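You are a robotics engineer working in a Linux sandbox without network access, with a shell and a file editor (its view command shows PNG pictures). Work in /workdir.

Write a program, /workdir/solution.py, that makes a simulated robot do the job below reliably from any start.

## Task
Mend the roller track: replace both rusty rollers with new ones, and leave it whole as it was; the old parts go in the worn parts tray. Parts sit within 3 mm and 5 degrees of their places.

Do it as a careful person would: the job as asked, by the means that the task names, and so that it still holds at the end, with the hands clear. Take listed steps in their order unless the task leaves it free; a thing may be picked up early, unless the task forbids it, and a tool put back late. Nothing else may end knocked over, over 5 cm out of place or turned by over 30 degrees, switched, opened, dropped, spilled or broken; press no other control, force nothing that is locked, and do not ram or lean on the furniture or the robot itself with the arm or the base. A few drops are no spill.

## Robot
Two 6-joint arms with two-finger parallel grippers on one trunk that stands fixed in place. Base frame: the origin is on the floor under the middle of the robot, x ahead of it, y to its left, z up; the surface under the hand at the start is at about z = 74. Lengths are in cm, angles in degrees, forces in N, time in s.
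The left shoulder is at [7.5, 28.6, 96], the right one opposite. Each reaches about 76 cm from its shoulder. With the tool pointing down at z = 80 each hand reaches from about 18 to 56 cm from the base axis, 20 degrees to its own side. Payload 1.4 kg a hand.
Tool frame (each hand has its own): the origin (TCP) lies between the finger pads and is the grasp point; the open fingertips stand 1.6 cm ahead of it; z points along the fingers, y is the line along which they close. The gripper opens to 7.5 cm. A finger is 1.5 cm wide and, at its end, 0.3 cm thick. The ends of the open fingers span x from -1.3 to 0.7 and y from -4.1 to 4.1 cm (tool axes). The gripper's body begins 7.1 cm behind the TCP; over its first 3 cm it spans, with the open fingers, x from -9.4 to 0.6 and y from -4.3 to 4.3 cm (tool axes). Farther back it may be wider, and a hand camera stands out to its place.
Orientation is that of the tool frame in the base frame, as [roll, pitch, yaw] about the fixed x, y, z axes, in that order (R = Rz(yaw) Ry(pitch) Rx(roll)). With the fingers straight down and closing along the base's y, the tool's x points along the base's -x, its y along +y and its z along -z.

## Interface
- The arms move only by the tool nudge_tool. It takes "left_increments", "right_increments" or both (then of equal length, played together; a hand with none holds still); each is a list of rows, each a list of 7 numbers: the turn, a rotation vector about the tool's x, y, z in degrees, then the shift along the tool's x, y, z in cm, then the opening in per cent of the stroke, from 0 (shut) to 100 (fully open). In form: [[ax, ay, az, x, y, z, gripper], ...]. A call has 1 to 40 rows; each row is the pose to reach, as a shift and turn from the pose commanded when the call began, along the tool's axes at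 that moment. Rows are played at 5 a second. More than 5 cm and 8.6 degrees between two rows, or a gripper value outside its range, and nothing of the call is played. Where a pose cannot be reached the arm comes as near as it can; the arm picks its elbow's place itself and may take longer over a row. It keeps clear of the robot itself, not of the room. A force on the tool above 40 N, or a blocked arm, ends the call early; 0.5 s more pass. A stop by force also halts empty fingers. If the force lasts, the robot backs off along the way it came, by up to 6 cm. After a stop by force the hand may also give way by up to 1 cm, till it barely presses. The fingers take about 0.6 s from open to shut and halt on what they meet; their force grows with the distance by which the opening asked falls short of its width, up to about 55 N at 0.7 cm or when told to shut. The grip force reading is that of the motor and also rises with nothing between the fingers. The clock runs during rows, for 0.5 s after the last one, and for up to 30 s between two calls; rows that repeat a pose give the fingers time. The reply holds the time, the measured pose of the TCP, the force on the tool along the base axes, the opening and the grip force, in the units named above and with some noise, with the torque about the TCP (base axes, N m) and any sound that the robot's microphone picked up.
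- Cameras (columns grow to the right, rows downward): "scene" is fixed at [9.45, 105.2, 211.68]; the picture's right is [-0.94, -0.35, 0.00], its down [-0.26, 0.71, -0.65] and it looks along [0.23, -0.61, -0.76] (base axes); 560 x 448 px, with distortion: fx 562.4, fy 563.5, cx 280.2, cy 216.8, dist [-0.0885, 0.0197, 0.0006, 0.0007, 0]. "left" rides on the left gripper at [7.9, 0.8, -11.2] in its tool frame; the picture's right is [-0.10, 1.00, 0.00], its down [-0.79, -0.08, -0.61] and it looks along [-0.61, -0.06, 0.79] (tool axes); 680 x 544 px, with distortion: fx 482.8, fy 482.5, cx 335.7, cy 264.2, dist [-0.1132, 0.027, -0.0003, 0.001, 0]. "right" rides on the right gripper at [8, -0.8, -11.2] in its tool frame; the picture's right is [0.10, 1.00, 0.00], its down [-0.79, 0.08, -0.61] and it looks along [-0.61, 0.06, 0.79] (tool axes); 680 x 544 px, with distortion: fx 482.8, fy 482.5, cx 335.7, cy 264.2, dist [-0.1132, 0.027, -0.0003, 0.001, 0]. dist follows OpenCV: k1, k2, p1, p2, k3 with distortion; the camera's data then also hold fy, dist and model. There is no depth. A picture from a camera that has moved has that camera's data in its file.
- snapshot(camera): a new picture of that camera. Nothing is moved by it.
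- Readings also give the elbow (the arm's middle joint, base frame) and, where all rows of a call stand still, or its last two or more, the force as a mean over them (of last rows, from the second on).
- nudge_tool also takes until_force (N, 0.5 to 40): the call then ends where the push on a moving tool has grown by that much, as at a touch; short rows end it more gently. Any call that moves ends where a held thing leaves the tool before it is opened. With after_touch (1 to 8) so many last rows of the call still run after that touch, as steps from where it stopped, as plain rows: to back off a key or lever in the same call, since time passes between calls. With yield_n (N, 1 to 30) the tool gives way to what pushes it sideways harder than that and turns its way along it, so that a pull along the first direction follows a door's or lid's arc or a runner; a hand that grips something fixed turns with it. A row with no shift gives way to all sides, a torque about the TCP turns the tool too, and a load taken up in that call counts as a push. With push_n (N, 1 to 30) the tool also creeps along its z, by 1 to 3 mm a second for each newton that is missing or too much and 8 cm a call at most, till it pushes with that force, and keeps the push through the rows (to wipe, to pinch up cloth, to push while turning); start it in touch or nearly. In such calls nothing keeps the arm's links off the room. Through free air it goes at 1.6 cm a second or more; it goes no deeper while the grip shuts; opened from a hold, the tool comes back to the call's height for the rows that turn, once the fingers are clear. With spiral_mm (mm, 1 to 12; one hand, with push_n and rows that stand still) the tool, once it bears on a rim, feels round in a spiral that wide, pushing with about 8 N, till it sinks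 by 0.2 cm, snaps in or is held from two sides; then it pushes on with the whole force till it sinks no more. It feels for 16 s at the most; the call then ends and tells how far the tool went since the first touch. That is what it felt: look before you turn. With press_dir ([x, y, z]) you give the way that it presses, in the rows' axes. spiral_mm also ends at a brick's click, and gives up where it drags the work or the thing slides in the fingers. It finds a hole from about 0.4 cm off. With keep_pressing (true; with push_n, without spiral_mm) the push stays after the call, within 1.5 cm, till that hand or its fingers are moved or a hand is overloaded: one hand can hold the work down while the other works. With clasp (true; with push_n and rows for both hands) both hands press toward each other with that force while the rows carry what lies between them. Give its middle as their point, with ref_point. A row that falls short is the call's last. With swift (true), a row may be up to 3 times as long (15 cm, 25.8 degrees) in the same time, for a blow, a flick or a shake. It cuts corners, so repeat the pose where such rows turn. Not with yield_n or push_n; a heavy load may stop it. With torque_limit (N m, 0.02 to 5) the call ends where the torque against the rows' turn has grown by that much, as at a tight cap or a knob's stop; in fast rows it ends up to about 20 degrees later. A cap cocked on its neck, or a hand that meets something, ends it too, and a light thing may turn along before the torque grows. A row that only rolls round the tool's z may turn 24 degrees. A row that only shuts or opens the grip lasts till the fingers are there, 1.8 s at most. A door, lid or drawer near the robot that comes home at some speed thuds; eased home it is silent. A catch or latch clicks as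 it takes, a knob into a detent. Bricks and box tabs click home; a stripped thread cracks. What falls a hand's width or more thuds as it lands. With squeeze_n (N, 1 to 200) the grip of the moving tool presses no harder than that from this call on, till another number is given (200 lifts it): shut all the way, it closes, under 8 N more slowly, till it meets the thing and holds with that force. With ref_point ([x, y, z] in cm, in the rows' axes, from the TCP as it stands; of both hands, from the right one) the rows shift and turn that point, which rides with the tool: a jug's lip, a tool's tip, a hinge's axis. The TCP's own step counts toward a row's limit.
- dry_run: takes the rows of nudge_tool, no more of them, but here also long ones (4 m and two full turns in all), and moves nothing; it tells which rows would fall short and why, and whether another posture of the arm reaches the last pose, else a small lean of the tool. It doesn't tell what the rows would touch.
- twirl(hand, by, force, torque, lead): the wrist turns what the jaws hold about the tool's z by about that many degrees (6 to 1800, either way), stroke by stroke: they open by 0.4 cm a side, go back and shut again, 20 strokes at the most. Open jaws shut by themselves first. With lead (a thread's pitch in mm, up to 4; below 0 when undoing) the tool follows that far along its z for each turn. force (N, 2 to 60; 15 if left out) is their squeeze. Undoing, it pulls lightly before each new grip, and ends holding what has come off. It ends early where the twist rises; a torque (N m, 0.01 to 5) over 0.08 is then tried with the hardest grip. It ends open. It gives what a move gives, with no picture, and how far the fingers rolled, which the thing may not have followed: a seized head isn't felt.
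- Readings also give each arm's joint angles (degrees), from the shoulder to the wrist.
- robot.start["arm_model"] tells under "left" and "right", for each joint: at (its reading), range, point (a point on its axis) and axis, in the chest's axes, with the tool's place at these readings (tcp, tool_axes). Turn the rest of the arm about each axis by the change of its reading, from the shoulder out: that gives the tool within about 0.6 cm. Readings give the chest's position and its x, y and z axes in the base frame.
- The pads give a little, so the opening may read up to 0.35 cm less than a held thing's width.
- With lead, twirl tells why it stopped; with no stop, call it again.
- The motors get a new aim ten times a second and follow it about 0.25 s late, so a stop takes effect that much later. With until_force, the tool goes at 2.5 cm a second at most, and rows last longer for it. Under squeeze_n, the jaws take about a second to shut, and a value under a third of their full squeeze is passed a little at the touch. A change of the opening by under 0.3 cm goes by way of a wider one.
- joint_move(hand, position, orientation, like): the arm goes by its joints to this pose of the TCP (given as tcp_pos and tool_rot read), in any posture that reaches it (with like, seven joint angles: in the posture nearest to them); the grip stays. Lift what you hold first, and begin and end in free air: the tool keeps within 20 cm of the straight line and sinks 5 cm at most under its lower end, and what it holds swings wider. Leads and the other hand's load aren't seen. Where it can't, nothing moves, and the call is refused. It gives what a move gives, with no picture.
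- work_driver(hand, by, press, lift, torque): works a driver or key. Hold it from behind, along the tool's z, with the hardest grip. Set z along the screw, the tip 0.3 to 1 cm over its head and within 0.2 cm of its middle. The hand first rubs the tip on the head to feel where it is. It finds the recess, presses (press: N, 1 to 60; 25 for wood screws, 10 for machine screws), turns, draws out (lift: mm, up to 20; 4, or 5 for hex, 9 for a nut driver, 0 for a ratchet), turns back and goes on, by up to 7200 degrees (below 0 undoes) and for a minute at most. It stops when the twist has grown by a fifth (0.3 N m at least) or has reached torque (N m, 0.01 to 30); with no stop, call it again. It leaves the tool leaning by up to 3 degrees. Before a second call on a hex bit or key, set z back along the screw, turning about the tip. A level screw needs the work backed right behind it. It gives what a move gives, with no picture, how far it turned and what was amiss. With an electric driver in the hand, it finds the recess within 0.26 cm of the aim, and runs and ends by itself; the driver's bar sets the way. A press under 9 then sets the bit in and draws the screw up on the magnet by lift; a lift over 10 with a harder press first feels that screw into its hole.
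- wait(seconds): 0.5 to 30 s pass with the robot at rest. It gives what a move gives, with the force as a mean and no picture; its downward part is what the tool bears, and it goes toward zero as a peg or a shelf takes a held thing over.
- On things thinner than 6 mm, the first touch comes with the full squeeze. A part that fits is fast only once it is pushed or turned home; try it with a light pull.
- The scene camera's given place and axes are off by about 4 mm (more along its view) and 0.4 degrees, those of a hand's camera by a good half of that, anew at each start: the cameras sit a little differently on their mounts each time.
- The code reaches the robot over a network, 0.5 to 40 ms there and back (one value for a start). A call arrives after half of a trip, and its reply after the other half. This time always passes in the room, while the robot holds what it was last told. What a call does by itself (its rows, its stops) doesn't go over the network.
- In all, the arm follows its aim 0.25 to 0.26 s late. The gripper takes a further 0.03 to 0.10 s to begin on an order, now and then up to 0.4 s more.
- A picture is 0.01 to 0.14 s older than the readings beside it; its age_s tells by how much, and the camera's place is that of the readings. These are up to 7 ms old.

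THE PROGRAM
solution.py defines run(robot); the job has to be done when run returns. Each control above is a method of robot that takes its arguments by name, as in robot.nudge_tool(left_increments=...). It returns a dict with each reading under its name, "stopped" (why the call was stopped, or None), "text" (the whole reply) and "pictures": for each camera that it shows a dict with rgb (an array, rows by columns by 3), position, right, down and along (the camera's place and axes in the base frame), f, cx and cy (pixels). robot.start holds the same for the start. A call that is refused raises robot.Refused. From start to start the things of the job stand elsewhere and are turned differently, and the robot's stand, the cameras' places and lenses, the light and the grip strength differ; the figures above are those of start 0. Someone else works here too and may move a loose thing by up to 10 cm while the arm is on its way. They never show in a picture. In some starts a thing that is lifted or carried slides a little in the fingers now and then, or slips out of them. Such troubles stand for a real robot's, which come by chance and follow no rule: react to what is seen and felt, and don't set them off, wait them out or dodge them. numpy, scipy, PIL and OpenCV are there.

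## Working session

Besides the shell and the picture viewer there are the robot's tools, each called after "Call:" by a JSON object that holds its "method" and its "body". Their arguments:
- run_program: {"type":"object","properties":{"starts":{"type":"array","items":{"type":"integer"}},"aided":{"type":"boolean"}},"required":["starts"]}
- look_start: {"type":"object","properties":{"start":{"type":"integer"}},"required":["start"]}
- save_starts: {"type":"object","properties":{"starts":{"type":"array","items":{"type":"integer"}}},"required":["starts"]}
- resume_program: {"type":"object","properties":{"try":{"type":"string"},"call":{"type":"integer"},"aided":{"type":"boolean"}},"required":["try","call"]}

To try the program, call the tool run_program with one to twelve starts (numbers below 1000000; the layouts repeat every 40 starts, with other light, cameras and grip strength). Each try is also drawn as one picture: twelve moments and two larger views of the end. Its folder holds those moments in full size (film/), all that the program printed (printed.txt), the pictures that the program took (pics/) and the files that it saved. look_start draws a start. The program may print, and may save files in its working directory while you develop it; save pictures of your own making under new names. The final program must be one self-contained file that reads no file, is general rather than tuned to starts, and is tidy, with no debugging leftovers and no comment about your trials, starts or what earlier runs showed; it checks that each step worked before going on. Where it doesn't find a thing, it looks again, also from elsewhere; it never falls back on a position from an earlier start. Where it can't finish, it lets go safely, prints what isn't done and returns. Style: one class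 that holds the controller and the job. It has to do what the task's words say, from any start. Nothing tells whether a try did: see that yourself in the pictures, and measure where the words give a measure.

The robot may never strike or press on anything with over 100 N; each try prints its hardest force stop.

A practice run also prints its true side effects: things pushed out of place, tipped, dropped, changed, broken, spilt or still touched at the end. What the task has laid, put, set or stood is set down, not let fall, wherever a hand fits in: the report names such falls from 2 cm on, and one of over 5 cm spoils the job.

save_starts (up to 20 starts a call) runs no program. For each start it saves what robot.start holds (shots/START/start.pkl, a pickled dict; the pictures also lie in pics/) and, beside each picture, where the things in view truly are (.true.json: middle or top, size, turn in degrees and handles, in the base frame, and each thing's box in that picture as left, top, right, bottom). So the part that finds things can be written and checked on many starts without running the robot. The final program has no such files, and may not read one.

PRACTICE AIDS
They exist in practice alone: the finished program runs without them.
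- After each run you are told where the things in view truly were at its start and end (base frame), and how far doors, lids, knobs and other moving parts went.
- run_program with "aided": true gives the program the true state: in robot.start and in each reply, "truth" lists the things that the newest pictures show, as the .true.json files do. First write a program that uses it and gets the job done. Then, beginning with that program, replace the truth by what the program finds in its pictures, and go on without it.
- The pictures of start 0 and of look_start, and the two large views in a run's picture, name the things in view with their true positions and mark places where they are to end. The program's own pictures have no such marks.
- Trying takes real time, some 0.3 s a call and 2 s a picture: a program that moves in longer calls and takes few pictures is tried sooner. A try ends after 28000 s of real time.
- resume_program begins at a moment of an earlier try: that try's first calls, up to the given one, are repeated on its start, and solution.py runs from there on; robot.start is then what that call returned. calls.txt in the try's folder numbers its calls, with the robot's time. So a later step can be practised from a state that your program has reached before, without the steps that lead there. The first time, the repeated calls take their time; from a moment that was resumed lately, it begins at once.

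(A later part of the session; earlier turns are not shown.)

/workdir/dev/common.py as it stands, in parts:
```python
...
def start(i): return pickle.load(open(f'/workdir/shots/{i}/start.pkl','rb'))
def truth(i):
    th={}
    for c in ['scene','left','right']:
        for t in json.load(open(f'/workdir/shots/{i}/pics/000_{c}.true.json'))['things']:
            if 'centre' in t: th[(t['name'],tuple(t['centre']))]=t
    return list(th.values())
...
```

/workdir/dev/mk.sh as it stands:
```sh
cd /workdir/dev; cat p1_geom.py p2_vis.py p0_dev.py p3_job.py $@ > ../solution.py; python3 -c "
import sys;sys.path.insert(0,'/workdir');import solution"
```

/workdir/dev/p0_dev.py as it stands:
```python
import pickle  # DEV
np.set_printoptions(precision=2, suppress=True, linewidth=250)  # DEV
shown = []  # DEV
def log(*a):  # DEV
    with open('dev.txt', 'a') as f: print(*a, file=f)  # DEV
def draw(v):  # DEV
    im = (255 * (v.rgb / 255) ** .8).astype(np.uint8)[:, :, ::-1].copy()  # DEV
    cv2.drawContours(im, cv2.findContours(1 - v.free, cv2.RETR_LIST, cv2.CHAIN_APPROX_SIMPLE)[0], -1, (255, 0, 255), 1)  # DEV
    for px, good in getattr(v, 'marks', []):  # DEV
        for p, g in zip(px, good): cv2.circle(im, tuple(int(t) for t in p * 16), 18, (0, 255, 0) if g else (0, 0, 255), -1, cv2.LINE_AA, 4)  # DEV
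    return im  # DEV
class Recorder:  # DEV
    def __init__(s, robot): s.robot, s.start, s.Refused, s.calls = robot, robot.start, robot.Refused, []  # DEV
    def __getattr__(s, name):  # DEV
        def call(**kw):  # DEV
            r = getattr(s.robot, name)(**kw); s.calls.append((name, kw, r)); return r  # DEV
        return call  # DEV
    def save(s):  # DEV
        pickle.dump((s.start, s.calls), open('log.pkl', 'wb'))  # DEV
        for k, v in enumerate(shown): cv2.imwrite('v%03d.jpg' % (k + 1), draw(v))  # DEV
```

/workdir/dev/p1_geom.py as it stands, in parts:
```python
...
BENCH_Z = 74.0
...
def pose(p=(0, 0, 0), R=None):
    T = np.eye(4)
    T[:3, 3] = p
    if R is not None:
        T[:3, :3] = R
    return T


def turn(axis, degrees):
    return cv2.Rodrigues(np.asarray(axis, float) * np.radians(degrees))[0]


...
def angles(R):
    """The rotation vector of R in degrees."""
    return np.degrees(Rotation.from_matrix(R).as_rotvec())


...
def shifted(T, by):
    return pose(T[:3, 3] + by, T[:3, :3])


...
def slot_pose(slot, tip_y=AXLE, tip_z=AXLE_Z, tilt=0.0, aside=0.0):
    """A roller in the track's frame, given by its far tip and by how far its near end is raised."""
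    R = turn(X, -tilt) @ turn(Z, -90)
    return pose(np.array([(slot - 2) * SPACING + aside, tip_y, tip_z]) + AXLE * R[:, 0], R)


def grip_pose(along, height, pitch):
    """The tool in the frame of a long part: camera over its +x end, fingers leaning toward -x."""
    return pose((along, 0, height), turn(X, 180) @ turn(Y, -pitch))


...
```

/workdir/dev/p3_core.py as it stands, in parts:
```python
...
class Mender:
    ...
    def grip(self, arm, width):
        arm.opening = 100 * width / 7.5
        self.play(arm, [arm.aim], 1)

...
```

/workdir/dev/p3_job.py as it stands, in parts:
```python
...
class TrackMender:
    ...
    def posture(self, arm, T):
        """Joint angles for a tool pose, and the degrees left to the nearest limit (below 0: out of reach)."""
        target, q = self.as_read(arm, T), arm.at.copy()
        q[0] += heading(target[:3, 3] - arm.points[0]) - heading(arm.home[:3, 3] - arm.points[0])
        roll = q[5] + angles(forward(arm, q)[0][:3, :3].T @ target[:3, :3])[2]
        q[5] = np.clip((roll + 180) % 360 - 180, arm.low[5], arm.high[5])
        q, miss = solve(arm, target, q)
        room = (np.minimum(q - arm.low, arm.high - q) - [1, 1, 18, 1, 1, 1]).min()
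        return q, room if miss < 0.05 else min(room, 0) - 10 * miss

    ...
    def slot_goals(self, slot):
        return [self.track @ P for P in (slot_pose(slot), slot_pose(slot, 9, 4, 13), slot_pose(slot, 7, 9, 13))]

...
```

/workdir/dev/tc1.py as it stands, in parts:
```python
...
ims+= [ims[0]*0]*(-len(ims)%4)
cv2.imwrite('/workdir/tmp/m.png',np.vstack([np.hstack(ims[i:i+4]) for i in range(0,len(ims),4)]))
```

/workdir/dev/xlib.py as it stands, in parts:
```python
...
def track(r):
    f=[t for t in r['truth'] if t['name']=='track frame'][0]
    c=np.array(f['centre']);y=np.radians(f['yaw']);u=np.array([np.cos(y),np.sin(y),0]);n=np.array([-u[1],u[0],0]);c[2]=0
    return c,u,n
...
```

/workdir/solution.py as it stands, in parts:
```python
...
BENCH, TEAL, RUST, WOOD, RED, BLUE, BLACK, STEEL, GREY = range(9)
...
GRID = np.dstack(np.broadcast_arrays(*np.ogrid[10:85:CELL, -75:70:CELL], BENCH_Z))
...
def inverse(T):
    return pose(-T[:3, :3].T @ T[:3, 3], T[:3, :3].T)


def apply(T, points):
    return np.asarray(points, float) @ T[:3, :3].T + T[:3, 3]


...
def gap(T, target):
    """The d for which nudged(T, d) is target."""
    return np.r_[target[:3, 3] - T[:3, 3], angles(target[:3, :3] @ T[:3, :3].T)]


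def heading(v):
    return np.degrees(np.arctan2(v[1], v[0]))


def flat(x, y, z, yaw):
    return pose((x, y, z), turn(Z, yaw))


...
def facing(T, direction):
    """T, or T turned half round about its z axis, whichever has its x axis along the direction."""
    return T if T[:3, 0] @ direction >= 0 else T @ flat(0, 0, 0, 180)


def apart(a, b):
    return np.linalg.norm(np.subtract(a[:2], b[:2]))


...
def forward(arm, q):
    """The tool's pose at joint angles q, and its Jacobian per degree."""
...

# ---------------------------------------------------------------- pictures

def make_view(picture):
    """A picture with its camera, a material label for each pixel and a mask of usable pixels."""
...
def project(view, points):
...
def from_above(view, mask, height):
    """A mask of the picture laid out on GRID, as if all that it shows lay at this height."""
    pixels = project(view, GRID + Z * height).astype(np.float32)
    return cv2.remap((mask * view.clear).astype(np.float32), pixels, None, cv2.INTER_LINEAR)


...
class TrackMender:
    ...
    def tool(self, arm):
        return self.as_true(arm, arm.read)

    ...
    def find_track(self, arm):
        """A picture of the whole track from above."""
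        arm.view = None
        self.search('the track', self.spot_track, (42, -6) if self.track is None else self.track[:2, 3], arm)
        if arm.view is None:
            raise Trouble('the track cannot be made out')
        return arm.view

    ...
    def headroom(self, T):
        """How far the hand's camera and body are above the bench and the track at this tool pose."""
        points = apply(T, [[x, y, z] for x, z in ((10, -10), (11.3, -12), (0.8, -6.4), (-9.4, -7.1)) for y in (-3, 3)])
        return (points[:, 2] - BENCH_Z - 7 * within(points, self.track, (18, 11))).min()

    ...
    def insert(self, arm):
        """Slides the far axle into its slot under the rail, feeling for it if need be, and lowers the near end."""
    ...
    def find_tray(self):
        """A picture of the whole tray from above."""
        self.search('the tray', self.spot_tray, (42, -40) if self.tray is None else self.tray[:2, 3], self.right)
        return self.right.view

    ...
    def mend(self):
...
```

```bash
cd /workdir/dev; python3 -c "
from common import *
for t in truth(0): print({k:v for k,v in t.items() if k!='box'})" | cut -c1-230
```

```text
{'name': 'track frame', 'centre': [49.2, -9.3, 77.0], 'size': [34.0, 19.8, 6.0], 'yaw': -91.0, 'tilt': 0, 'foot_top_z': [74.0, 79.9]}
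{'name': 'track roller', 'centre': [49.5, 3.9, 77.8], 'size': [4.0, 18.2, 4.0], 'yaw': -91.0, 'tilt': 0, 'foot_top_z': [75.8, 79.8]}
{'name': 'track roller', 'centre': [40.3, 25.2, 76.8], 'size': [4.0, 18.2, 4.0], 'yaw': -14.0, 'tilt': 15, 'foot_top_z': [74.3, 79.2]}
{'name': 'track roller', 'centre': [49.2, -9.3, 77.8], 'size': [4.0, 18.2, 4.0], 'yaw': -91.0, 'tilt': 0, 'foot_top_z': [75.8, 79.8]}
{'name': 'track roller', 'centre': [46.7, 23.6, 76.8], 'size': [4.0, 18.2, 4.0], 'yaw': -14.0, 'tilt': 15, 'foot_top_z': [74.3, 79.2]}
{'name': 'track roller', 'centre': [48.9, -22.5, 77.8], 'size': [4.0, 18.2, 4.0], 'yaw': -91.0, 'tilt': 0, 'foot_top_z': [75.8, 79.8]}
{'name': 'guide rail', 'centre': [40.3, -9.1, 79.8], 'size': [34.0, 1.9, 2.4], 'yaw': -91.0, 'tilt': 0, 'foot_top_z': [78.6, 81.0]}
{'name': 'guide rail', 'centre': [58.0, -9.6, 79.8], 'size': [34.0, 1.9, 2.4], 'yaw': -91.0, 'tilt': 0, 'foot_top_z': [78.6, 81.0]}
{'name': 'rusty roller', 'centre': [49.4, -2.7, 77.8], 'size': [4.0, 18.2, 4.0], 'yaw': -91.0, 'tilt': 0, 'foot_top_z': [75.8, 79.8]}
{'name': 'rusty roller', 'centre': [49.0, -15.9, 77.8], 'size': [4.0, 18.2, 4.0], 'yaw': -91.0, 'tilt': 0, 'foot_top_z': [75.8, 79.8]}
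{'name': 'roller rest', 'centre': [49.9, 22.7, 75.6], 'size': [25.0, 19.0, 3.2], 'yaw': -14.0, 'tilt': 0, 'foot_top_z': [74.0, 77.2]}
{'name': 'worn parts tray', 'centre': [45.9, -44.0, 76.0], 'size': [17.0, 24.0, 4.0], 'yaw': -99.0, 'tilt': 0, 'foot_top_z': [74.0, 78.0]}
```

```bash
cd /workdir/dev; cat > ks.py <<'E'
# kinematic-only run of the job on saved layouts
import sys,os,numpy as np
sys.path.insert(0,'/workdir')
import solution as S, common as C
from solution import *
S.log=lambda *a:None
class Fake:
    class Refused(Exception):pass
    def __init__(s,i): s.start=C.start(i)
class K(TrackMender):
    def setup(s,i):
        th=C.truth(i);t=C.one(th,'track frame');s.T0=facing(flat(*t['centre'][:2],74,t['yaw']),-Y)
        t=C.one(th,'worn parts tray');s.tray0=facing(flat(*t['centre'][:2],74,t['yaw']+90),-X) if t else flat(45,-44,74,180)
        s.sp=[flat(*t['centre'],t['yaw']+90) for t in th if t['name']=='track roller' and t['centre'][2]<77.2]
        s.ev=[];s.rows=0;s.low=99;s.margin=99;s.maxmiss=0;s.xmax=0
        for a in s.arms:a.mount=np.eye(4)
    def width(s,arm): return getattr(arm,'w',7.5)
    def play(s,arm,aims,hold):
        for q in aims:
            if np.abs(q-arm.aim).max()>25: s.ev.append('JUMP%d'%np.abs(q-arm.aim).max())
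            arm.aim=q;T=forward(arm,q)[0];s.low=min(s.low,s.headroom(T)) if s.track is not None else 99
            s.xmax=max(s.xmax,apply(inverse(s.T0),apply(T,[[0,0,0],[-9.4,0,-7],[11,0,-12]]))[:,1].max())
        s.rows+=len(aims)+hold;arm.read=forward(arm,arm.aim)[0];arm.parked=False
        s.reading['t']=0
    def move(s,arm,*p,**k):
        super().move(arm,*p,**k);m=np.linalg.norm(gap(p[-1],s.tool(arm))*[1,1,1,.3,.3,.3])
        if m>.15:s.ev.append('miss%.1f'%m)
    def set_fingers(s,arm,o): arm.w=max(o,s.cur.width) if o==0 else o
    def pick(s,arm,part,T,grip):
        s.cur=part;s.ev.append('%s:%s%d%s'%(arm.name[0],'.TR....S'[part.paint],round(-np.degrees(np.arcsin(grip[2,0]))),'' if part.slot is None else '>%d'%part.slot))
        if part.paint==STEEL and part.seat is None: s.sp=[P for P in s.sp if apart(P[:3,3],T[:3,3])>1]
        super().pick(arm,part,T,grip)
    def look(s,arm): return None
    def note_bench(s,v): pass
    def spot_track(s,arm,v): s.track=s.T0;arm.levelled=True;arm.view=1;s.bench[(GRID[...,0]>26)&(apply(inverse(s.T0),GRID)[...,1]<19)&(np.abs(apply(inverse(s.T0),GRID)[...,0])<22)]=1;return s.track
    def survey(s): s.find_track(s.right);s.slots=[STEEL,RUST,STEEL,RUST,STEEL];s.worn=[1,3]
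    def see_track(s,a):pass
    def see_load(s,a,v):pass
    def locate(s,a,p):pass
    def sits(s,*a):return True
    def see_tray(s,*a):return True
    def spot_tray(s,arm,v): s.tray=s.tray0;return s.tray
    def check_tray(s): s.find_tray();s.lane=3.8 if s.discarded==0 else -3.4
    def loose_parts(s,v,paint): return s.sp if paint==STEEL else [s.loose_rail.T]
S.from_above=lambda *a:np.zeros(GRID.shape[:2])
class V: label=np.zeros((2,2))
K.look=lambda s,a:V
import io,contextlib
for i in (map(int,sys.argv[1:]) if len(sys.argv)>1 else range(40)):
    k=K(Fake(i));k.setup(i);o=io.StringIO();n=len(k.sp)
    with contextlib.redirect_stdout(o): k.mend()
    print(i,k.T0[:2,3],int(heading(k.T0[:3,0])),n,'rows',k.rows,'low %.1f far %.0f'%(k.low,k.xmax),*k.ev,'|',*[l for l in o.getvalue().split('\n') if l.startswith(('Trouble','Not'))][:3],flush=True)
E
(python3 ks.py $(seq 0 19) > /tmp/a.txt 2>&1 & python3 ks.py $(seq 20 39) > /tmp/b.txt 2>&1; wait); cut -c1-260 /tmp/a.txt /tmp/b.txt
```

```text
0 [49.2 -9.3] -91 2 rows 937 low 2.2 far 10 r:T20 r:R30 r:R30 l:S30>1 r:S30 l:S30>1 r:T20 |
1 [37.3  2.5] -104 2 rows 708 low 2.2 far 21 r:T20 r:R30 r:R30 l:S30>3 l:S25>1 r:T20 |
2 [34.  -6.5] -93 2 rows 699 low 2.2 far 16 r:T20 r:R30 r:R30 l:S30>3 l:S12>1 r:T20 |
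3 [ 50.5 -14.8] -95 2 rows 419 low 2.2 far 11 r:T20 r:R30 r:R30 l:S35>1 miss1.4 miss0.3 | Trouble: the left hand cannot reach there Trouble: the left hand cannot reach there Trouble: the left hand cannot reach there
4 [ 44.2 -17.9] -107 2 rows 764 low 2.2 far 24 r:T20 r:R30 r:R30 r:S30>3 r:S30>1 r:T20 |
5 [41.8 -3.4] -77 2 rows 616 low 15.2 far 11 | Trouble: there is no room to lay the rail down Trouble: there is no room to lay the rail down Trouble: there is no room to lay the rail down
6 [36. -6.] -74 2 rows 644 low 20.0 far 17 | Trouble: there is no room to lay the rail down Trouble: there is no room to lay the rail down Trouble: there is no room to lay the rail down
7 [ 53.4 -11.1] -99 2 rows 417 low 1.9 far 12 r:T20 r:R35 r:R30 l:S30>1 | Trouble: the left hand cannot reach there Trouble: the left hand cannot reach there Trouble: the left hand cannot reach there
8 [41.  -3.3] -102 2 rows 694 low 2.2 far 16 r:T20 r:R30 r:R30 l:S30>3 l:S12>1 r:T20 |
9 [42.  -4.4] -79 2 rows 632 low 15.2 far 11 | Trouble: there is no room to lay the rail down Trouble: there is no room to lay the rail down Trouble: there is no room to lay the rail down
10 [39.6 -0.6] -102 2 rows 14 low 99.0 far 9 | Trouble: the left hand cannot reach there Trouble: the left hand cannot reach there Trouble: the left hand cannot reach there
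11 [ 43.2 -12.9] -71 2 rows 655 low 20.0 far 16 | Trouble: there is no room to lay the rail down Trouble: there is no room to lay the rail down Trouble: there is no room to lay the rail down
12 [51.3 -1.7] -103 2 rows 795 low 1.9 far 15 r:T20 r:R35 r:R30 l:S30>1 r:S35 l:S30>1 r:T20 | Trouble: the right hand cannot reach there Trouble: the right hand cannot reach there
13 [51.1 -9.5] -89 2 rows 1181 low 2.2 far 9 r:T20 r:R30 r:R30 l:S25>1 l:S30>1 | Trouble: the left hand cannot reach there Trouble: the left hand cannot reach there Trouble: a roller was not found
14 [50.6 -3.5] -93 2 rows 586 low 1.9 far 12 r:T20 r:R35 r:R30 l:S20>1 miss0.6 miss0.6 miss0.6 miss0.2 miss0.5 miss0.2 miss0.5 miss0.2 miss0.5 miss0.2 miss0.5 miss0.2 miss0.5 miss0.2 miss0.5 | Trouble: the left hand cannot reach there Trouble: the left hand ca
15 [ 51.  -18.6] -81 2 rows 510 low 2.2 far 8 r:T20 r:R30 r:R30 r:S35>3 l:S35>1 | Trouble: the right hand cannot reach there Trouble: the left hand cannot reach there Trouble: the left hand cannot reach there
16 [ 35.4 -12.5] -78 2 rows 859 low 2.2 far 20 r:T20 r:R30 r:R30 l:S30>1 r:S30 r:S25>1 r:T20 |
17 [41.7 -4. ] -103 2 rows 14 low 99.0 far 6 | Trouble: the left hand cannot reach there Trouble: the left hand cannot reach there Trouble: the left hand cannot reach there
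18 [31.3 -5.2] -98 2 rows 740 low 2.2 far 18 r:T20 r:R30 r:R30 l:S25>3 l:S25>1 r:T20 |
19 [50.1 -8.8] -79 2 rows 14 low 99.0 far 0 | Trouble: the left hand cannot reach there Trouble: the left hand cannot reach there Trouble: the left hand cannot reach there
20 [40.7 -8.5] -102 2 rows 797 low 1.9 far 24 r:T20 r:R30 r:R30 l:S35>3 l:S30>1 r:T20 |
21 [48.2 -6.5] -114 2 rows 14 low 99.0 far 4 | Trouble: the left hand cannot reach there Trouble: the left hand cannot reach there Trouble: the left hand cannot reach there
22 [ 51.3 -17.4] -76 2 rows 10 low 99.0 far 0 | Trouble: the left hand cannot reach there Trouble: the left hand cannot reach there Trouble: the left hand cannot reach there
23 [42.2  0.6] -77 2 rows 629 low 15.2 far 11 | Trouble: there is no room to lay the rail down Trouble: there is no room to lay the rail down Trouble: there is no room to lay the rail down
24 [51.4 -5.3] -91 2 rows 826 low 1.9 far 10 r:T20 r:R35 r:R30 l:S30>1 r:S35 l:S30>1 r:T20 |
25 [48.9 -6.9] -94 2 rows 570 low 2.0 far 12 r:T20 r:R30 r:R30 l:S20>1 miss1.4 miss1.4 miss1.4 miss0.6 miss1.1 miss0.6 miss1.1 miss0.6 miss1.1 miss0.6 miss1.1 miss0.6 miss1.1 miss0.6 miss1.1 | Trouble: the left hand cannot reach there Trouble: the left hand ca
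26 [51.  -5.4] -86 2 rows 14 low 99.0 far 0 | Trouble: the left hand cannot reach there Trouble: the left hand cannot reach there Trouble: the left hand cannot reach there
27 [ 46. -13.] -54 2 rows 646 low 20.0 far 27 | Trouble: there is no room to lay the rail down Trouble: there is no room to lay the rail down Trouble: there is no room to lay the rail down
28 [50.6 -8.7] -72 2 rows 834 low 2.2 far 14 r:T20 r:R30 r:R30 l:S30>1 r:S30 l:S30>1 r:T20 |
29 [ 54.6 -13.5] -95 2 rows 1289 low 1.9 far 10 r:T20 r:R30 r:R30 r:S35>3 r:S35>3 | Trouble: the right hand cannot reach there Trouble: a roller was not found Trouble: the left hand cannot reach there
30 [ 35.8 -10.7] -55 2 rows 638 low 20.0 far 32 | Trouble: there is no room to lay the rail down Trouble: there is no room to lay the rail down Trouble: there is no room to lay the rail down
31 [51.2 -8.8] -117 2 rows 606 low 1.9 far 21 r:T20 r:R35 r:R30 l:S35>1 miss0.4 miss0.4 miss0.4 miss0.4 miss0.4 miss0.4 | Trouble: the left hand cannot reach there Trouble: the left hand cannot reach there Trouble: the left hand cannot reach there
32 [ 38.3 -10.2] -74 2 rows 724 low 20.0 far 17 | Trouble: there is no room to lay the rail down Trouble: there is no room to lay the rail down Trouble: there is no room to lay the rail down
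33 [51.3 -7.6] -82 2 rows 828 low 2.2 far 9 r:T20 r:R30 r:R30 l:S30>1 r:S30 l:S30>1 r:T20 |
34 [ 41.5 -17.8] -121 2 rows 753 low 1.9 far 27 r:T20 r:R30 r:R30 r:S30>3 l:S35>1 r:T20 |
35 [40.  -0.8] -92 2 rows 623 low 15.2 far 14 | Trouble: there is no room to lay the rail down Trouble: there is no room to lay the rail down Trouble: there is no room to lay the rail down
36 [46.2  6.1] -38 2 rows 913 low 1.9 far 35 r:T20 r:R30 r:R35 l:S25>1 r:S35 l:S30>1 r:T20 |
37 [41.7 -3.5] -98 2 rows 624 low 15.2 far 14 | Trouble: there is no room to lay the rail down Trouble: there is no room to lay the rail down Trouble: there is no room to lay the rail down
38 [31.8  2.4] -92 2 rows 733 low 2.2 far 18 r:T20 r:R30 r:R30 l:S20>3 l:S25>1 r:T20 |
39 [ 44.3 -16.6] -93 2 rows 823 low 1.9 far 9 r:T20 r:R30 r:R30 l:S35>1 r:S30 l:S35>1 r:T20 |
```

```bash
cd /workdir/dev; cat > k2.py <<'E'
import sys;sys.argv=sys.argv[:1]+['0']
exec(open('ks.py').read().split("import io,contextlib")[0])
k=K(Fake(0));k.setup(0)
for a in k.arms: print(a.name,'low',a.low,'high',a.high,'at',a.at);print(a.points,a.axes,a.home[:3,3])
for i in (10,17,19,22):
    k=K(Fake(i));k.setup(i);a=k.left
    P=flat(26, 42, BENCH_Z + 26, 205) @ grip_pose(0, 0, 0)
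    print(i,a.at,a.low,a.high,a.home[:3,3],k.posture(a,P),a.points[0],k.reading['left_joint angles'])
E
python3 k2.py
```

```text
left low [-148.  -88.    2.  -88.    2. -118.] high [173. 118. 175.  88. 178. 118.] at [43.06 14.75 84.64 80.28 90.33 42.93]
[[  5.98  29.99  91.89]
 [  7.44  28.62  95.98]
 [ 12.35  24.03 121.51]
 [ 30.73   6.87 123.43]
 [ 33.65   4.15 116.06]
 [ 30.8    6.84 112.5 ]] [[ 0.    0.   -1.  ]
 [ 0.68  0.73  0.  ]
 [ 0.68  0.73  0.  ]
 [ 0.68  0.73  0.  ]
 [ 0.73 -0.68  0.01]
 [-0.01 -0.    1.  ]] [26.5   6.86 99.37]
right low [-148.  -88.    2.  -88.    2. -118.] high [173. 118. 175.  88. 178. 118.] at [27.13  8.99 96.5  74.1  89.69 27.2 ]
[[  6.   -30.01  91.89]
 [  7.78 -29.1   95.98]
 [ 11.45 -27.22 122.06]
 [ 33.89 -15.71 121.3 ]
 [ 37.45 -13.89 113.93]
 [ 33.95 -15.66 110.37]] [[ 0.    0.    1.  ]
 [-0.46  0.89  0.  ]
 [-0.46  0.89  0.  ]
 [-0.46  0.89  0.  ]
 [-0.89 -0.46 -0.01]
 [ 0.    0.01 -1.  ]] [ 29.6  -15.55  97.25]
10 [29.58 12.85 91.83 75.24 89.53 29.31] [-148.  -88.    2.  -88.    2. -118.] [173. 118. 175.  88. 178. 118.] [30.33 13.54 97.31] (array([  70.31,  -37.92,  132.54,   85.84,   90.18, -117.  ]), np.float64(-512.0306953790162)) [ 5.99 29.99 91.91] [29.6, 12.9, 0.0, 91.8, 75.2, 89.5, 29.3]
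17 [29.77 13.11 91.48 75.23 89.81 29.65] [-148.  -88.    2.  -88.    2. -118.] [173. 118. 175.  88. 178. 118.] [30.46 13.46 97.32] (array([  70.55,  -37.99,  132.64,   85.54,   90.21, -117.  ]), np.float64(-511.8923118738446)) [ 5.99 30.02 91.92] [29.8, 13.1, 0.0, 91.5, 75.2, 89.8, 29.6]
19 [30.15 14.06 90.47 76.14 89.7  30.01] [-148.  -88.    2.  -88.    2. -118.] [173. 118. 175.  88. 178. 118.] [30.39 13.19 97.31] (array([  71.87,  -38.28,  132.9 ,   86.03,   90.88, -117.  ]), np.float64(-508.18271839078164)) [ 5.99 30.   91.92] [30.2, 14.1, 0.0, 90.5, 76.1, 89.7, 30.0]
22 [47.71 24.08 76.69 78.86 90.29 47.58] [-148.  -88.    2.  -88.    2. -118.] [173. 118. 175.  88. 178. 118.] [27.3   1.88 97.36] (array([ 157.26,  -87.  ,  100.91,   87.  ,  102.13, -117.  ]), np.float64(-439.36943110846613)) [ 5.98 30.   91.91] [47.7, 24.1, 0.0, 76.7, 78.9, 90.3, 47.6]
```

```bash
cd /workdir/dev; python3 - <<'E'
s=open('p3_job.py').read()
a="""        q[0] += heading(target[:3, 3] - arm.points[0]) - heading(arm.home[:3, 3] - arm.points[0])
        roll = q[5] + angles(forward(arm, q)[0][:3, :3].T @ target[:3, :3])[2]
"""
b="""        q[0] -= arm.side * (heading(apply(target, -15 * Z) - arm.points[0]) - heading(arm.points[5] - arm.points[0]))
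        roll = q[5] - arm.side * angles(forward(arm, q)[0][:3, :3].T @ target[:3, :3])[2]
"""
assert a in s
s=s.replace(a,b)
open('p3_job.py','w').write(s)
E
sh mk.sh; sed -i 's/GRID\[...,0\]>26)&(apply(inverse(s.T0),GRID)\[...,1\]<19)/GRID[...,0]>24)\&(apply(inverse(s.T0),GRID)[...,1]<19)/' ks.py
(python3 ks.py $(seq 0 19) > /tmp/a.txt 2>&1 & python3 ks.py $(seq 20 39) > /tmp/b.txt 2>&1; wait); cat /tmp/a.txt /tmp/b.txt | sed 's/Trouble: //g; s/ hand cannot reach there/!/g; s/\(miss[0-9.]* \)\{3,\}/MISSES /' | cut -c1-200
```

```text
0 [49.2 -9.3] -91 2 rows 803 low 2.2 far 10 r:T20 r:R30 r:R30 l:S30>1 r:S30 l:S30>1 r:T20 |
1 [37.3  2.5] -104 2 rows 706 low 2.2 far 21 r:T20 r:R30 r:R30 l:S30>3 l:S30>1 r:T20 |
2 [34.  -6.5] -93 2 rows 699 low 2.2 far 16 r:T20 r:R30 r:R30 l:S30>3 l:S12>1 r:T20 |
3 [ 50.5 -14.8] -95 2 rows 429 low 2.2 far 11 r:T20 r:R30 r:R30 l:S35>1 miss1.4 miss0.3 | the left! the left! the left!
4 [ 44.2 -17.9] -107 2 rows 764 low 2.2 far 24 r:T20 r:R30 r:R30 r:S30>3 r:S30>1 r:T20 |
5 [41.8 -3.4] -77 2 rows 616 low 15.2 far 11 | there is no room to lay the rail down there is no room to lay the rail down there is no room to lay the rail down
6 [36. -6.] -74 2 rows 644 low 20.0 far 17 | there is no room to lay the rail down there is no room to lay the rail down there is no room to lay the rail down
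7 [ 53.4 -11.1] -99 2 rows 436 low 1.9 far 12 r:T20 r:R35 r:R30 l:S35>1 miss1.3 miss1.3 | the left! the left! the left!
8 [41.  -3.3] -102 2 rows 694 low 2.2 far 16 r:T20 r:R30 r:R30 l:S30>3 l:S12>1 r:T20 |
9 [42.  -4.4] -79 2 rows 632 low 15.2 far 11 | there is no room to lay the rail down there is no room to lay the rail down there is no room to lay the rail down
10 [39.6 -0.6] -102 2 rows 698 low 2.2 far 21 r:T20 r:R30 r:R30 l:S30>3 l:S30>1 r:T20 |
11 [ 43.2 -12.9] -71 2 rows 655 low 20.0 far 16 | there is no room to lay the rail down there is no room to lay the rail down there is no room to lay the rail down
12 [51.3 -1.7] -103 2 rows 795 low 1.9 far 15 r:T20 r:R35 r:R30 l:S30>1 r:S35 l:S30>1 r:T20 | the right! the right!
13 [51.1 -9.5] -89 2 rows 800 low 1.9 far 9 r:T20 r:R30 r:R30 l:S35>1 r:S30 l:S35>1 r:T20 |
14 [50.6 -3.5] -93 2 rows 798 low 1.9 far 12 r:T20 r:R35 r:R30 l:S30>1 r:S35 l:S30>1 r:T20 |
15 [ 51.  -18.6] -81 2 rows 510 low 2.2 far 8 r:T20 r:R30 r:R30 r:S35>3 l:S35>1 | the right! the left! the left!
16 [ 35.4 -12.5] -78 2 rows 859 low 2.2 far 20 r:T20 r:R30 r:R30 l:S30>1 r:S30 r:S25>1 r:T20 |
17 [41.7 -4. ] -103 2 rows 698 low 2.2 far 16 r:T20 r:R30 r:R30 l:S30>3 l:S12>1 r:T20 |
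18 [31.3 -5.2] -98 2 rows 732 low 2.2 far 18 r:T20 r:R30 r:R30 l:S30>3 l:S25>1 r:T20 |
19 [50.1 -8.8] -79 2 rows 835 low 2.2 far 11 r:T20 r:R30 r:R30 l:S30>1 r:S30 l:S30>1 r:T20 |
20 [40.7 -8.5] -102 2 rows 705 low 1.9 far 24 r:T20 r:R30 r:R30 l:S35>3 l:S30>1 r:T20 |
21 [48.2 -6.5] -114 2 rows 811 low 1.9 far 25 r:T20 r:R35 r:R30 l:S30>1 r:S35 l:S30>1 r:T20 |
22 [ 51.3 -17.4] -76 2 rows 496 low 2.2 far 11 r:T20 r:R30 r:R30 r:S35>3 l:S35>1 | the right! the left! the left!
23 [42.2  0.6] -77 2 rows 629 low 15.2 far 11 | there is no room to lay the rail down there is no room to lay the rail down there is no room to lay the rail down
24 [51.4 -5.3] -91 2 rows 808 low 1.9 far 10 r:T20 r:R35 r:R30 l:S30>1 r:S35 l:S30>1 r:T20 |
25 [48.9 -6.9] -94 2 rows 790 low 2.2 far 12 r:T20 r:R30 r:R30 l:S30>1 r:S30 l:S30>1 r:T20 |
26 [51.  -5.4] -86 2 rows 812 low 2.2 far 11 r:T20 r:R30 r:R30 l:S30>1 r:S30 l:S30>1 r:T20 |
27 [ 46. -13.] -54 2 rows 818 low 1.9 far 30 r:T20 r:R30 r:R30 l:S35>1 miss0.9 r:S30 r:S30>1 r:T20 |
28 [50.6 -8.7] -72 2 rows 835 low 2.2 far 14 r:T20 r:R30 r:R30 l:S30>1 r:S30 l:S30>1 r:T20 |
29 [ 54.6 -13.5] -95 2 rows 1431 low 1.9 far 10 r:T20 r:R30 r:R30 r:S35>3 r:S35>3 | the right! a roller was not found a roller was not found
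30 [ 35.8 -10.7] -55 2 rows 638 low 20.0 far 32 | there is no room to lay the rail down there is no room to lay the rail down there is no room to lay the rail down
31 [51.2 -8.8] -117 2 rows 606 low 1.9 far 21 r:T20 r:R35 r:R30 l:S35>1 MISSES | the left! the left! the left!
32 [ 38.3 -10.2] -74 2 rows 661 low 20.0 far 17 | there is no room to lay the rail down there is no room to lay the rail down there is no room to lay the rail down
33 [51.3 -7.6] -82 2 rows 828 low 2.2 far 9 r:T20 r:R30 r:R30 l:S30>1 r:S30 l:S30>1 r:T20 |
34 [ 41.5 -17.8] -121 2 rows 753 low 1.9 far 27 r:T20 r:R30 r:R30 r:S30>3 l:S35>1 r:T20 |
35 [40.  -0.8] -92 2 rows 623 low 15.2 far 14 | there is no room to lay the rail down there is no room to lay the rail down there is no room to lay the rail down
36 [46.2  6.1] -38 2 rows 862 low 1.9 far 35 r:T20 r:R30 r:R35 l:S25>1 r:S35 l:S30>1 r:T20 |
37 [41.7 -3.5] -98 2 rows 624 low 15.2 far 14 | there is no room to lay the rail down there is no room to lay the rail down there is no room to lay the rail down
38 [31.8  2.4] -92 2 rows 733 low 2.2 far 18 r:T20 r:R30 r:R30 l:S20>3 l:S25>1 r:T20 |
39 [ 44.3 -16.6] -93 2 rows 825 low 1.9 far 9 r:T20 r:R30 r:R30 l:S35>1 r:S30 l:S35>1 r:T20 |
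```

```bash
cd /workdir/dev; cat > b1.py <<'E'
import sys,numpy as np,cv2
sys.path.insert(0,'/workdir')
import solution as S, common as C
ims=[]
for i in map(int,sys.argv[1:]):
    v=S.make_view(C.start(i)['pictures']['scene'])
    px=S.project(v,S.GRID).astype(np.float32)
    im=cv2.remap(v.rgb,px,None,cv2.INTER_LINEAR).astype(np.uint8)[:,:,::-1].copy()
    b=S.from_above(v,v.bench,0)>.6
    im=cv2.resize(im,None,fx=1.8,fy=1.8)[::-1,::-1].copy();b=cv2.resize(b.astype(np.uint8),im.shape[1::-1],interpolation=cv2.INTER_NEAREST)[::-1,::-1].copy()
    cv2.drawContours(im,cv2.findContours(b,cv2.RETR_LIST,cv2.CHAIN_APPROX_SIMPLE)[0],-1,(0,255,255),1)
    for x in (20,30,40): cv2.line(im,(0,int((85-x)*3.6)),(12,int((85-x)*3.6)),(0,0,255),1)
    cv2.putText(im,str(i),(4,16),0,.6,(0,0,255),2);ims.append(im)
cv2.imwrite('/workdir/tmp/m.png',np.vstack([np.hstack(ims[i:i+3]) for i in range(0,len(ims),3)]))
E
python3 b1.py 3 7 15 22 29 31 0 16 39 27 36 34 5 30 11
```

```text
(no output)
```

View /workdir/tmp/m.png

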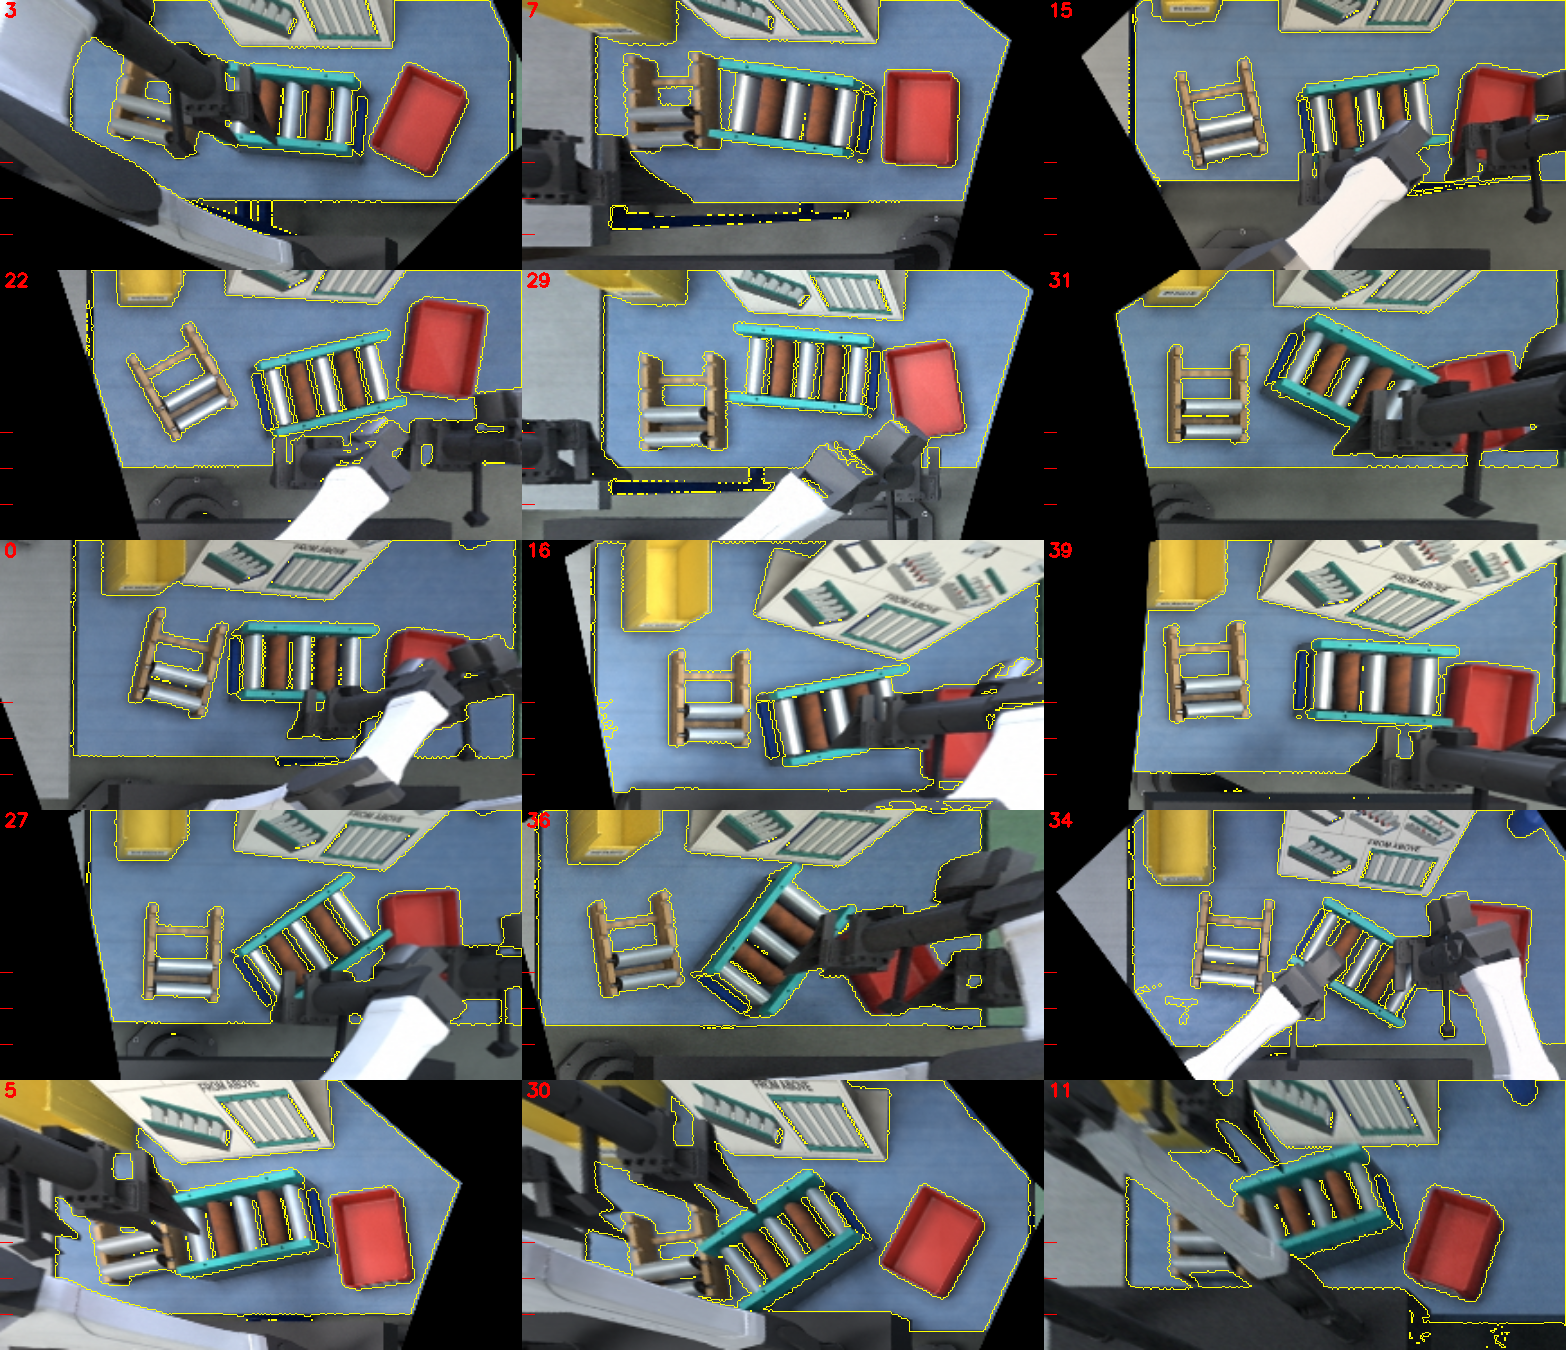

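```bash
cd /workdir/dev; cat > k3.py <<'E'
import sys
exec(open('ks.py').read().split("import io,contextlib")[0])
def room(k,arm,Ps): return min(min(k.posture(arm,P)[1],6*k.headroom(P)) for P in Ps)
for i in map(int,sys.argv[1:]):
    k=K(Fake(i));k.setup(i);k.track=k.T0;out=[]
    sp=sorted(k.sp,key=lambda T:T[0,3])
    for along in (0,2.5):
      o=[]
      for arm in k.arms:
        pk=[max(room(k,arm,[shifted(T,up*Z)@flat(0,0,0,f)@pose(R=turn(X,r))@grip_pose(along,.3,p) for up in (0,8)]) for f in (0,180) for r in (0,-25,25) for p in (30,)) for T in sp]
        sl=[max(room(k,arm,[G@pose(R=turn(X,r))@grip_pose(along,.3,p) for G in k.slot_goals(s)]) for r in (0,15*arm.side,-15*arm.side) for p in (30,)) for s in (1,3)]
        o.append('%s sp %4.0f%4.0f sl %4.0f%4.0f'%(arm.name[0],*np.clip(pk,-99,99),*np.clip(sl,-99,99)))
      out.append(' '.join(o))
    print('%2d'%i,'%3.0f%3.0f'%tuple(apart(T[:3,3],(6,-30)) for T in sp),'%3.0f%3.0f'%tuple(apart((k.track@slot_pose(s))[:3,3],(6,30)) for s in (1,3)),*out,sep=' | ',flush=True)
E
(python3 k3.py $(seq 0 19) > /tmp/a.txt 2>&1 & python3 k3.py $(seq 20 39) > /tmp/b.txt 2>&1; wait); cat /tmp/a.txt /tmp/b.txt
```

```text
 0 |  65 67 |  54 63 | l sp   25  14 sl   13 -38 r sp  -18 -37 sl   13  13 | l sp   16  10 sl   13 -31 r sp   12  -8 sl   13  13
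 1 |  75 78 |  39 45 | l sp   24  25 sl   13  13 r sp  -89 -99 sl   13  13 | l sp    9  20 sl   13  13 r sp  -76 -99 sl   13  13
 2 |  58 63 |  41 51 | l sp   27  26 sl   13  13 r sp   -7  -5 sl   13  13 | l sp   26  24 sl   13  13 r sp   -1 -11 sl   13  13
 3 |  68 71 |  59 68 | l sp   28  28 sl   -9 -58 r sp  -52 -69 sl   13  13 | l sp   24  24 sl    8 -46 r sp  -25 -77 sl   13  13
 4 |  53 55 |  58 65 | l sp   23  22 sl    8 -60 r sp   41  41 sl   13  13 | l sp   21  23 sl    8 -46 r sp   41  41 sl   13  13
 5 |  63 67 |  44 55 | l sp   20  33 sl   13   8 r sp   -5 -28 sl   13  13 | l sp   18  30 sl   13   8 r sp  -11 -11 sl   13  13
 6 |  68 70 |  41 53 | l sp   24  29 sl   13   8 r sp  -54 -67 sl   13  13 | l sp   23  10 sl   13   9 r sp  -29 -49 sl   13  13
 7 |  68 73 |  60 66 | l sp   31  30 sl  -26 -52 r sp  -35 -73 sl    8  13 | l sp   27  27 sl    8 -39 r sp   -8 -59 sl   13  13
 8 |  64 69 |  45 52 | l sp   28  21 sl   13  13 r sp   20 -41 sl   13  13 | l sp   25  20 sl   13  13 r sp   -5 -27 sl   13  13
 9 |  62 67 |  45 55 | l sp   26  22 sl   13   8 r sp   31 -12 sl   13  13 | l sp   24  22 sl   13   8 r sp  -11  -5 sl   13  13
10 |  70 74 |  42 49 | l sp   25  25 sl   13  13 r sp  -52 -77 sl   13  13 | l sp   19  21 sl   13  13 r sp  -35 -70 sl   13  13
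11 |  54 57 |  51 63 | l sp   25  31 sl   13 -44 r sp   31  10 sl   13  13 | l sp   22  30 sl   13 -41 r sp   10  -1 sl   13  13
12 |  70 74 |  53 58 | l sp   22  23 sl   13   1 r sp  -51 -80 sl    8  13 | l sp   17  19 sl   13   8 r sp  -33 -64 sl    8  13
13 |  69 70 |  56 65 | l sp   27  41 sl    8 -53 r sp  -82 -78 sl   13  13 | l sp   25  41 sl   13 -40 r sp  -63 -60 sl   13  13
14 |  77 79 |  52 60 | l sp   41  38 sl   13 -10 r sp  -99 -99 sl    8  13 | l sp   41  37 sl   13   8 r sp  -99 -99 sl   13  13
15 |  61 66 |  61 72 | l sp   41  41 sl  -28 -99 r sp   31  -6 sl   13  13 | l sp   41  40 sl   -0 -98 r sp   31  12 sl   13  13
16 |  56 59 |  46 58 | l sp   23  32 sl   13   8 r sp   10  -1 sl   13  13 | l sp   20  32 sl   13   8 r sp   -1  -1 sl   13  11
17 |  64 70 |  46 53 | l sp   25  23 sl   13  13 r sp   19 -49 sl   13  13 | l sp   25  21 sl   13  13 r sp   31 -22 sl   13  13
18 |  64 65 |  39 48 | l sp   19  20 sl   13  13 r sp   -9 -17 sl   13  13 | l sp    8   8 sl   13  13 r sp   10  -5 sl   13  13
19 |  63 66 |  54 64 | l sp   21  22 sl   13 -51 r sp   11 -31 sl   13  13 | l sp   16  18 sl   13 -42 r sp   10  -5 sl   13  13
20 |  66 71 |  48 56 | l sp   35  41 sl   13   8 r sp   -8 -54 sl   13  13 | l sp   34  38 sl   13  10 r sp  -11 -41 sl   13  13
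21 |  71 73 |  54 58 | l sp   28  36 sl   13  -8 r sp  -76 -88 sl    8  13 | l sp   29  31 sl   13   8 r sp  -58 -69 sl   13  13
22 |  59 66 |  60 71 | l sp   41  41 sl   -8 -99 r sp   -5 -19 sl   13  13 | l sp   38  41 sl    8 -98 r sp  -11  -8 sl   13  13
23 |  78 79 |  42 52 | l sp   30  41 sl   13  13 r sp  -99 -99 sl   13  13 | l sp   28  41 sl   13  13 r sp  -99 -99 sl   13  13
24 |  71 74 |  54 62 | l sp   32  31 sl   13 -33 r sp  -72 -90 sl    8  13 | l sp   20   6 sl   13  -9 r sp  -50 -70 sl   13  13
25 |  64 69 |  53 61 | l sp   39  41 sl   13 -13 r sp  -11 -25 sl   13  13 | l sp   37  41 sl   13   1 r sp  -11 -18 sl   13  13
26 |  66 72 |  53 62 | l sp   41  41 sl   13 -37 r sp  -11 -65 sl   13  13 | l sp   39  40 sl   13  -9 r sp  -11 -55 sl   13  13
27 |  57 60 |  52 65 | l sp   24  36 sl    8 -66 r sp   31  10 sl   13  13 | l sp   24  31 sl    8 -68 r sp   31   4 sl   13  13
28 |  61 65 |  54 65 | l sp   29  28 sl   13 -47 r sp   31  -7 sl   13  13 | l sp   23  24 sl   13 -41 r sp   10  -5 sl   13  13
29 |  60 64 |  61 69 | l sp   31  36 sl  -40 -80 r sp   31  22 sl   13  13 | l sp   31  31 sl   -8 -66 r sp   31  31 sl   13  13
30 |  54 57 |  44 57 | l sp   20  27 sl   13   8 r sp   10   5 sl   13  13 | l sp   19  24 sl   13   8 r sp   -1  -1 sl   13  13
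31 |  65 69 |  58 61 | l sp   26  26 sl  -27 -36 r sp   -9 -29 sl    8  13 | l sp   21  22 sl    6 -28 r sp   23 -15 sl    8  13
32 |  60 62 |  46 58 | l sp   17  19 sl   13   8 r sp   27  17 sl   13  13 | l sp   11  14 sl   13   8 r sp   31   4 sl   13  13
33 |  63 67 |  54 64 | l sp   31  31 sl   12 -51 r sp    4 -27 sl   13  13 | l sp   26  26 sl   13 -32 r sp    4 -11 sl   13  13
34 |  58 61 |  57 62 | l sp   34  33 sl   -7 -41 r sp   31  10 sl   13  13 | l sp   29  29 sl    8 -29 r sp   39   4 sl   13  13
35 |  75 76 |  42 50 | l sp   38  41 sl   13  13 r sp  -99 -99 sl   13  13 | l sp   11  10 sl   13  13 r sp  -89 -85 sl   13  13
36 |  75 79 |  40 53 | l sp   10  26 sl   13   8 r sp  -92 -99 sl   13   8 | l sp    6   9 sl   13   8 r sp  -75 -95 sl   13  13
37 |  70 73 |  45 53 | l sp   16  21 sl   13  13 r sp  -51 -81 sl   13  13 | l sp   12  14 sl   13  13 r sp  -29 -59 sl   13  13
38 |  65 67 |  33 43 | l sp    7  11 sl   13  13 r sp  -30 -28 sl   13  13 | l sp    2   7 sl   13  13 r sp   -6 -21 sl   13  13
39 |  63 67 |  56 65 | l sp   32  32 sl    8 -41 r sp   22 -22 sl   13  13 | l sp   28  28 sl   13 -40 r sp   31   2 sl   13  13
```

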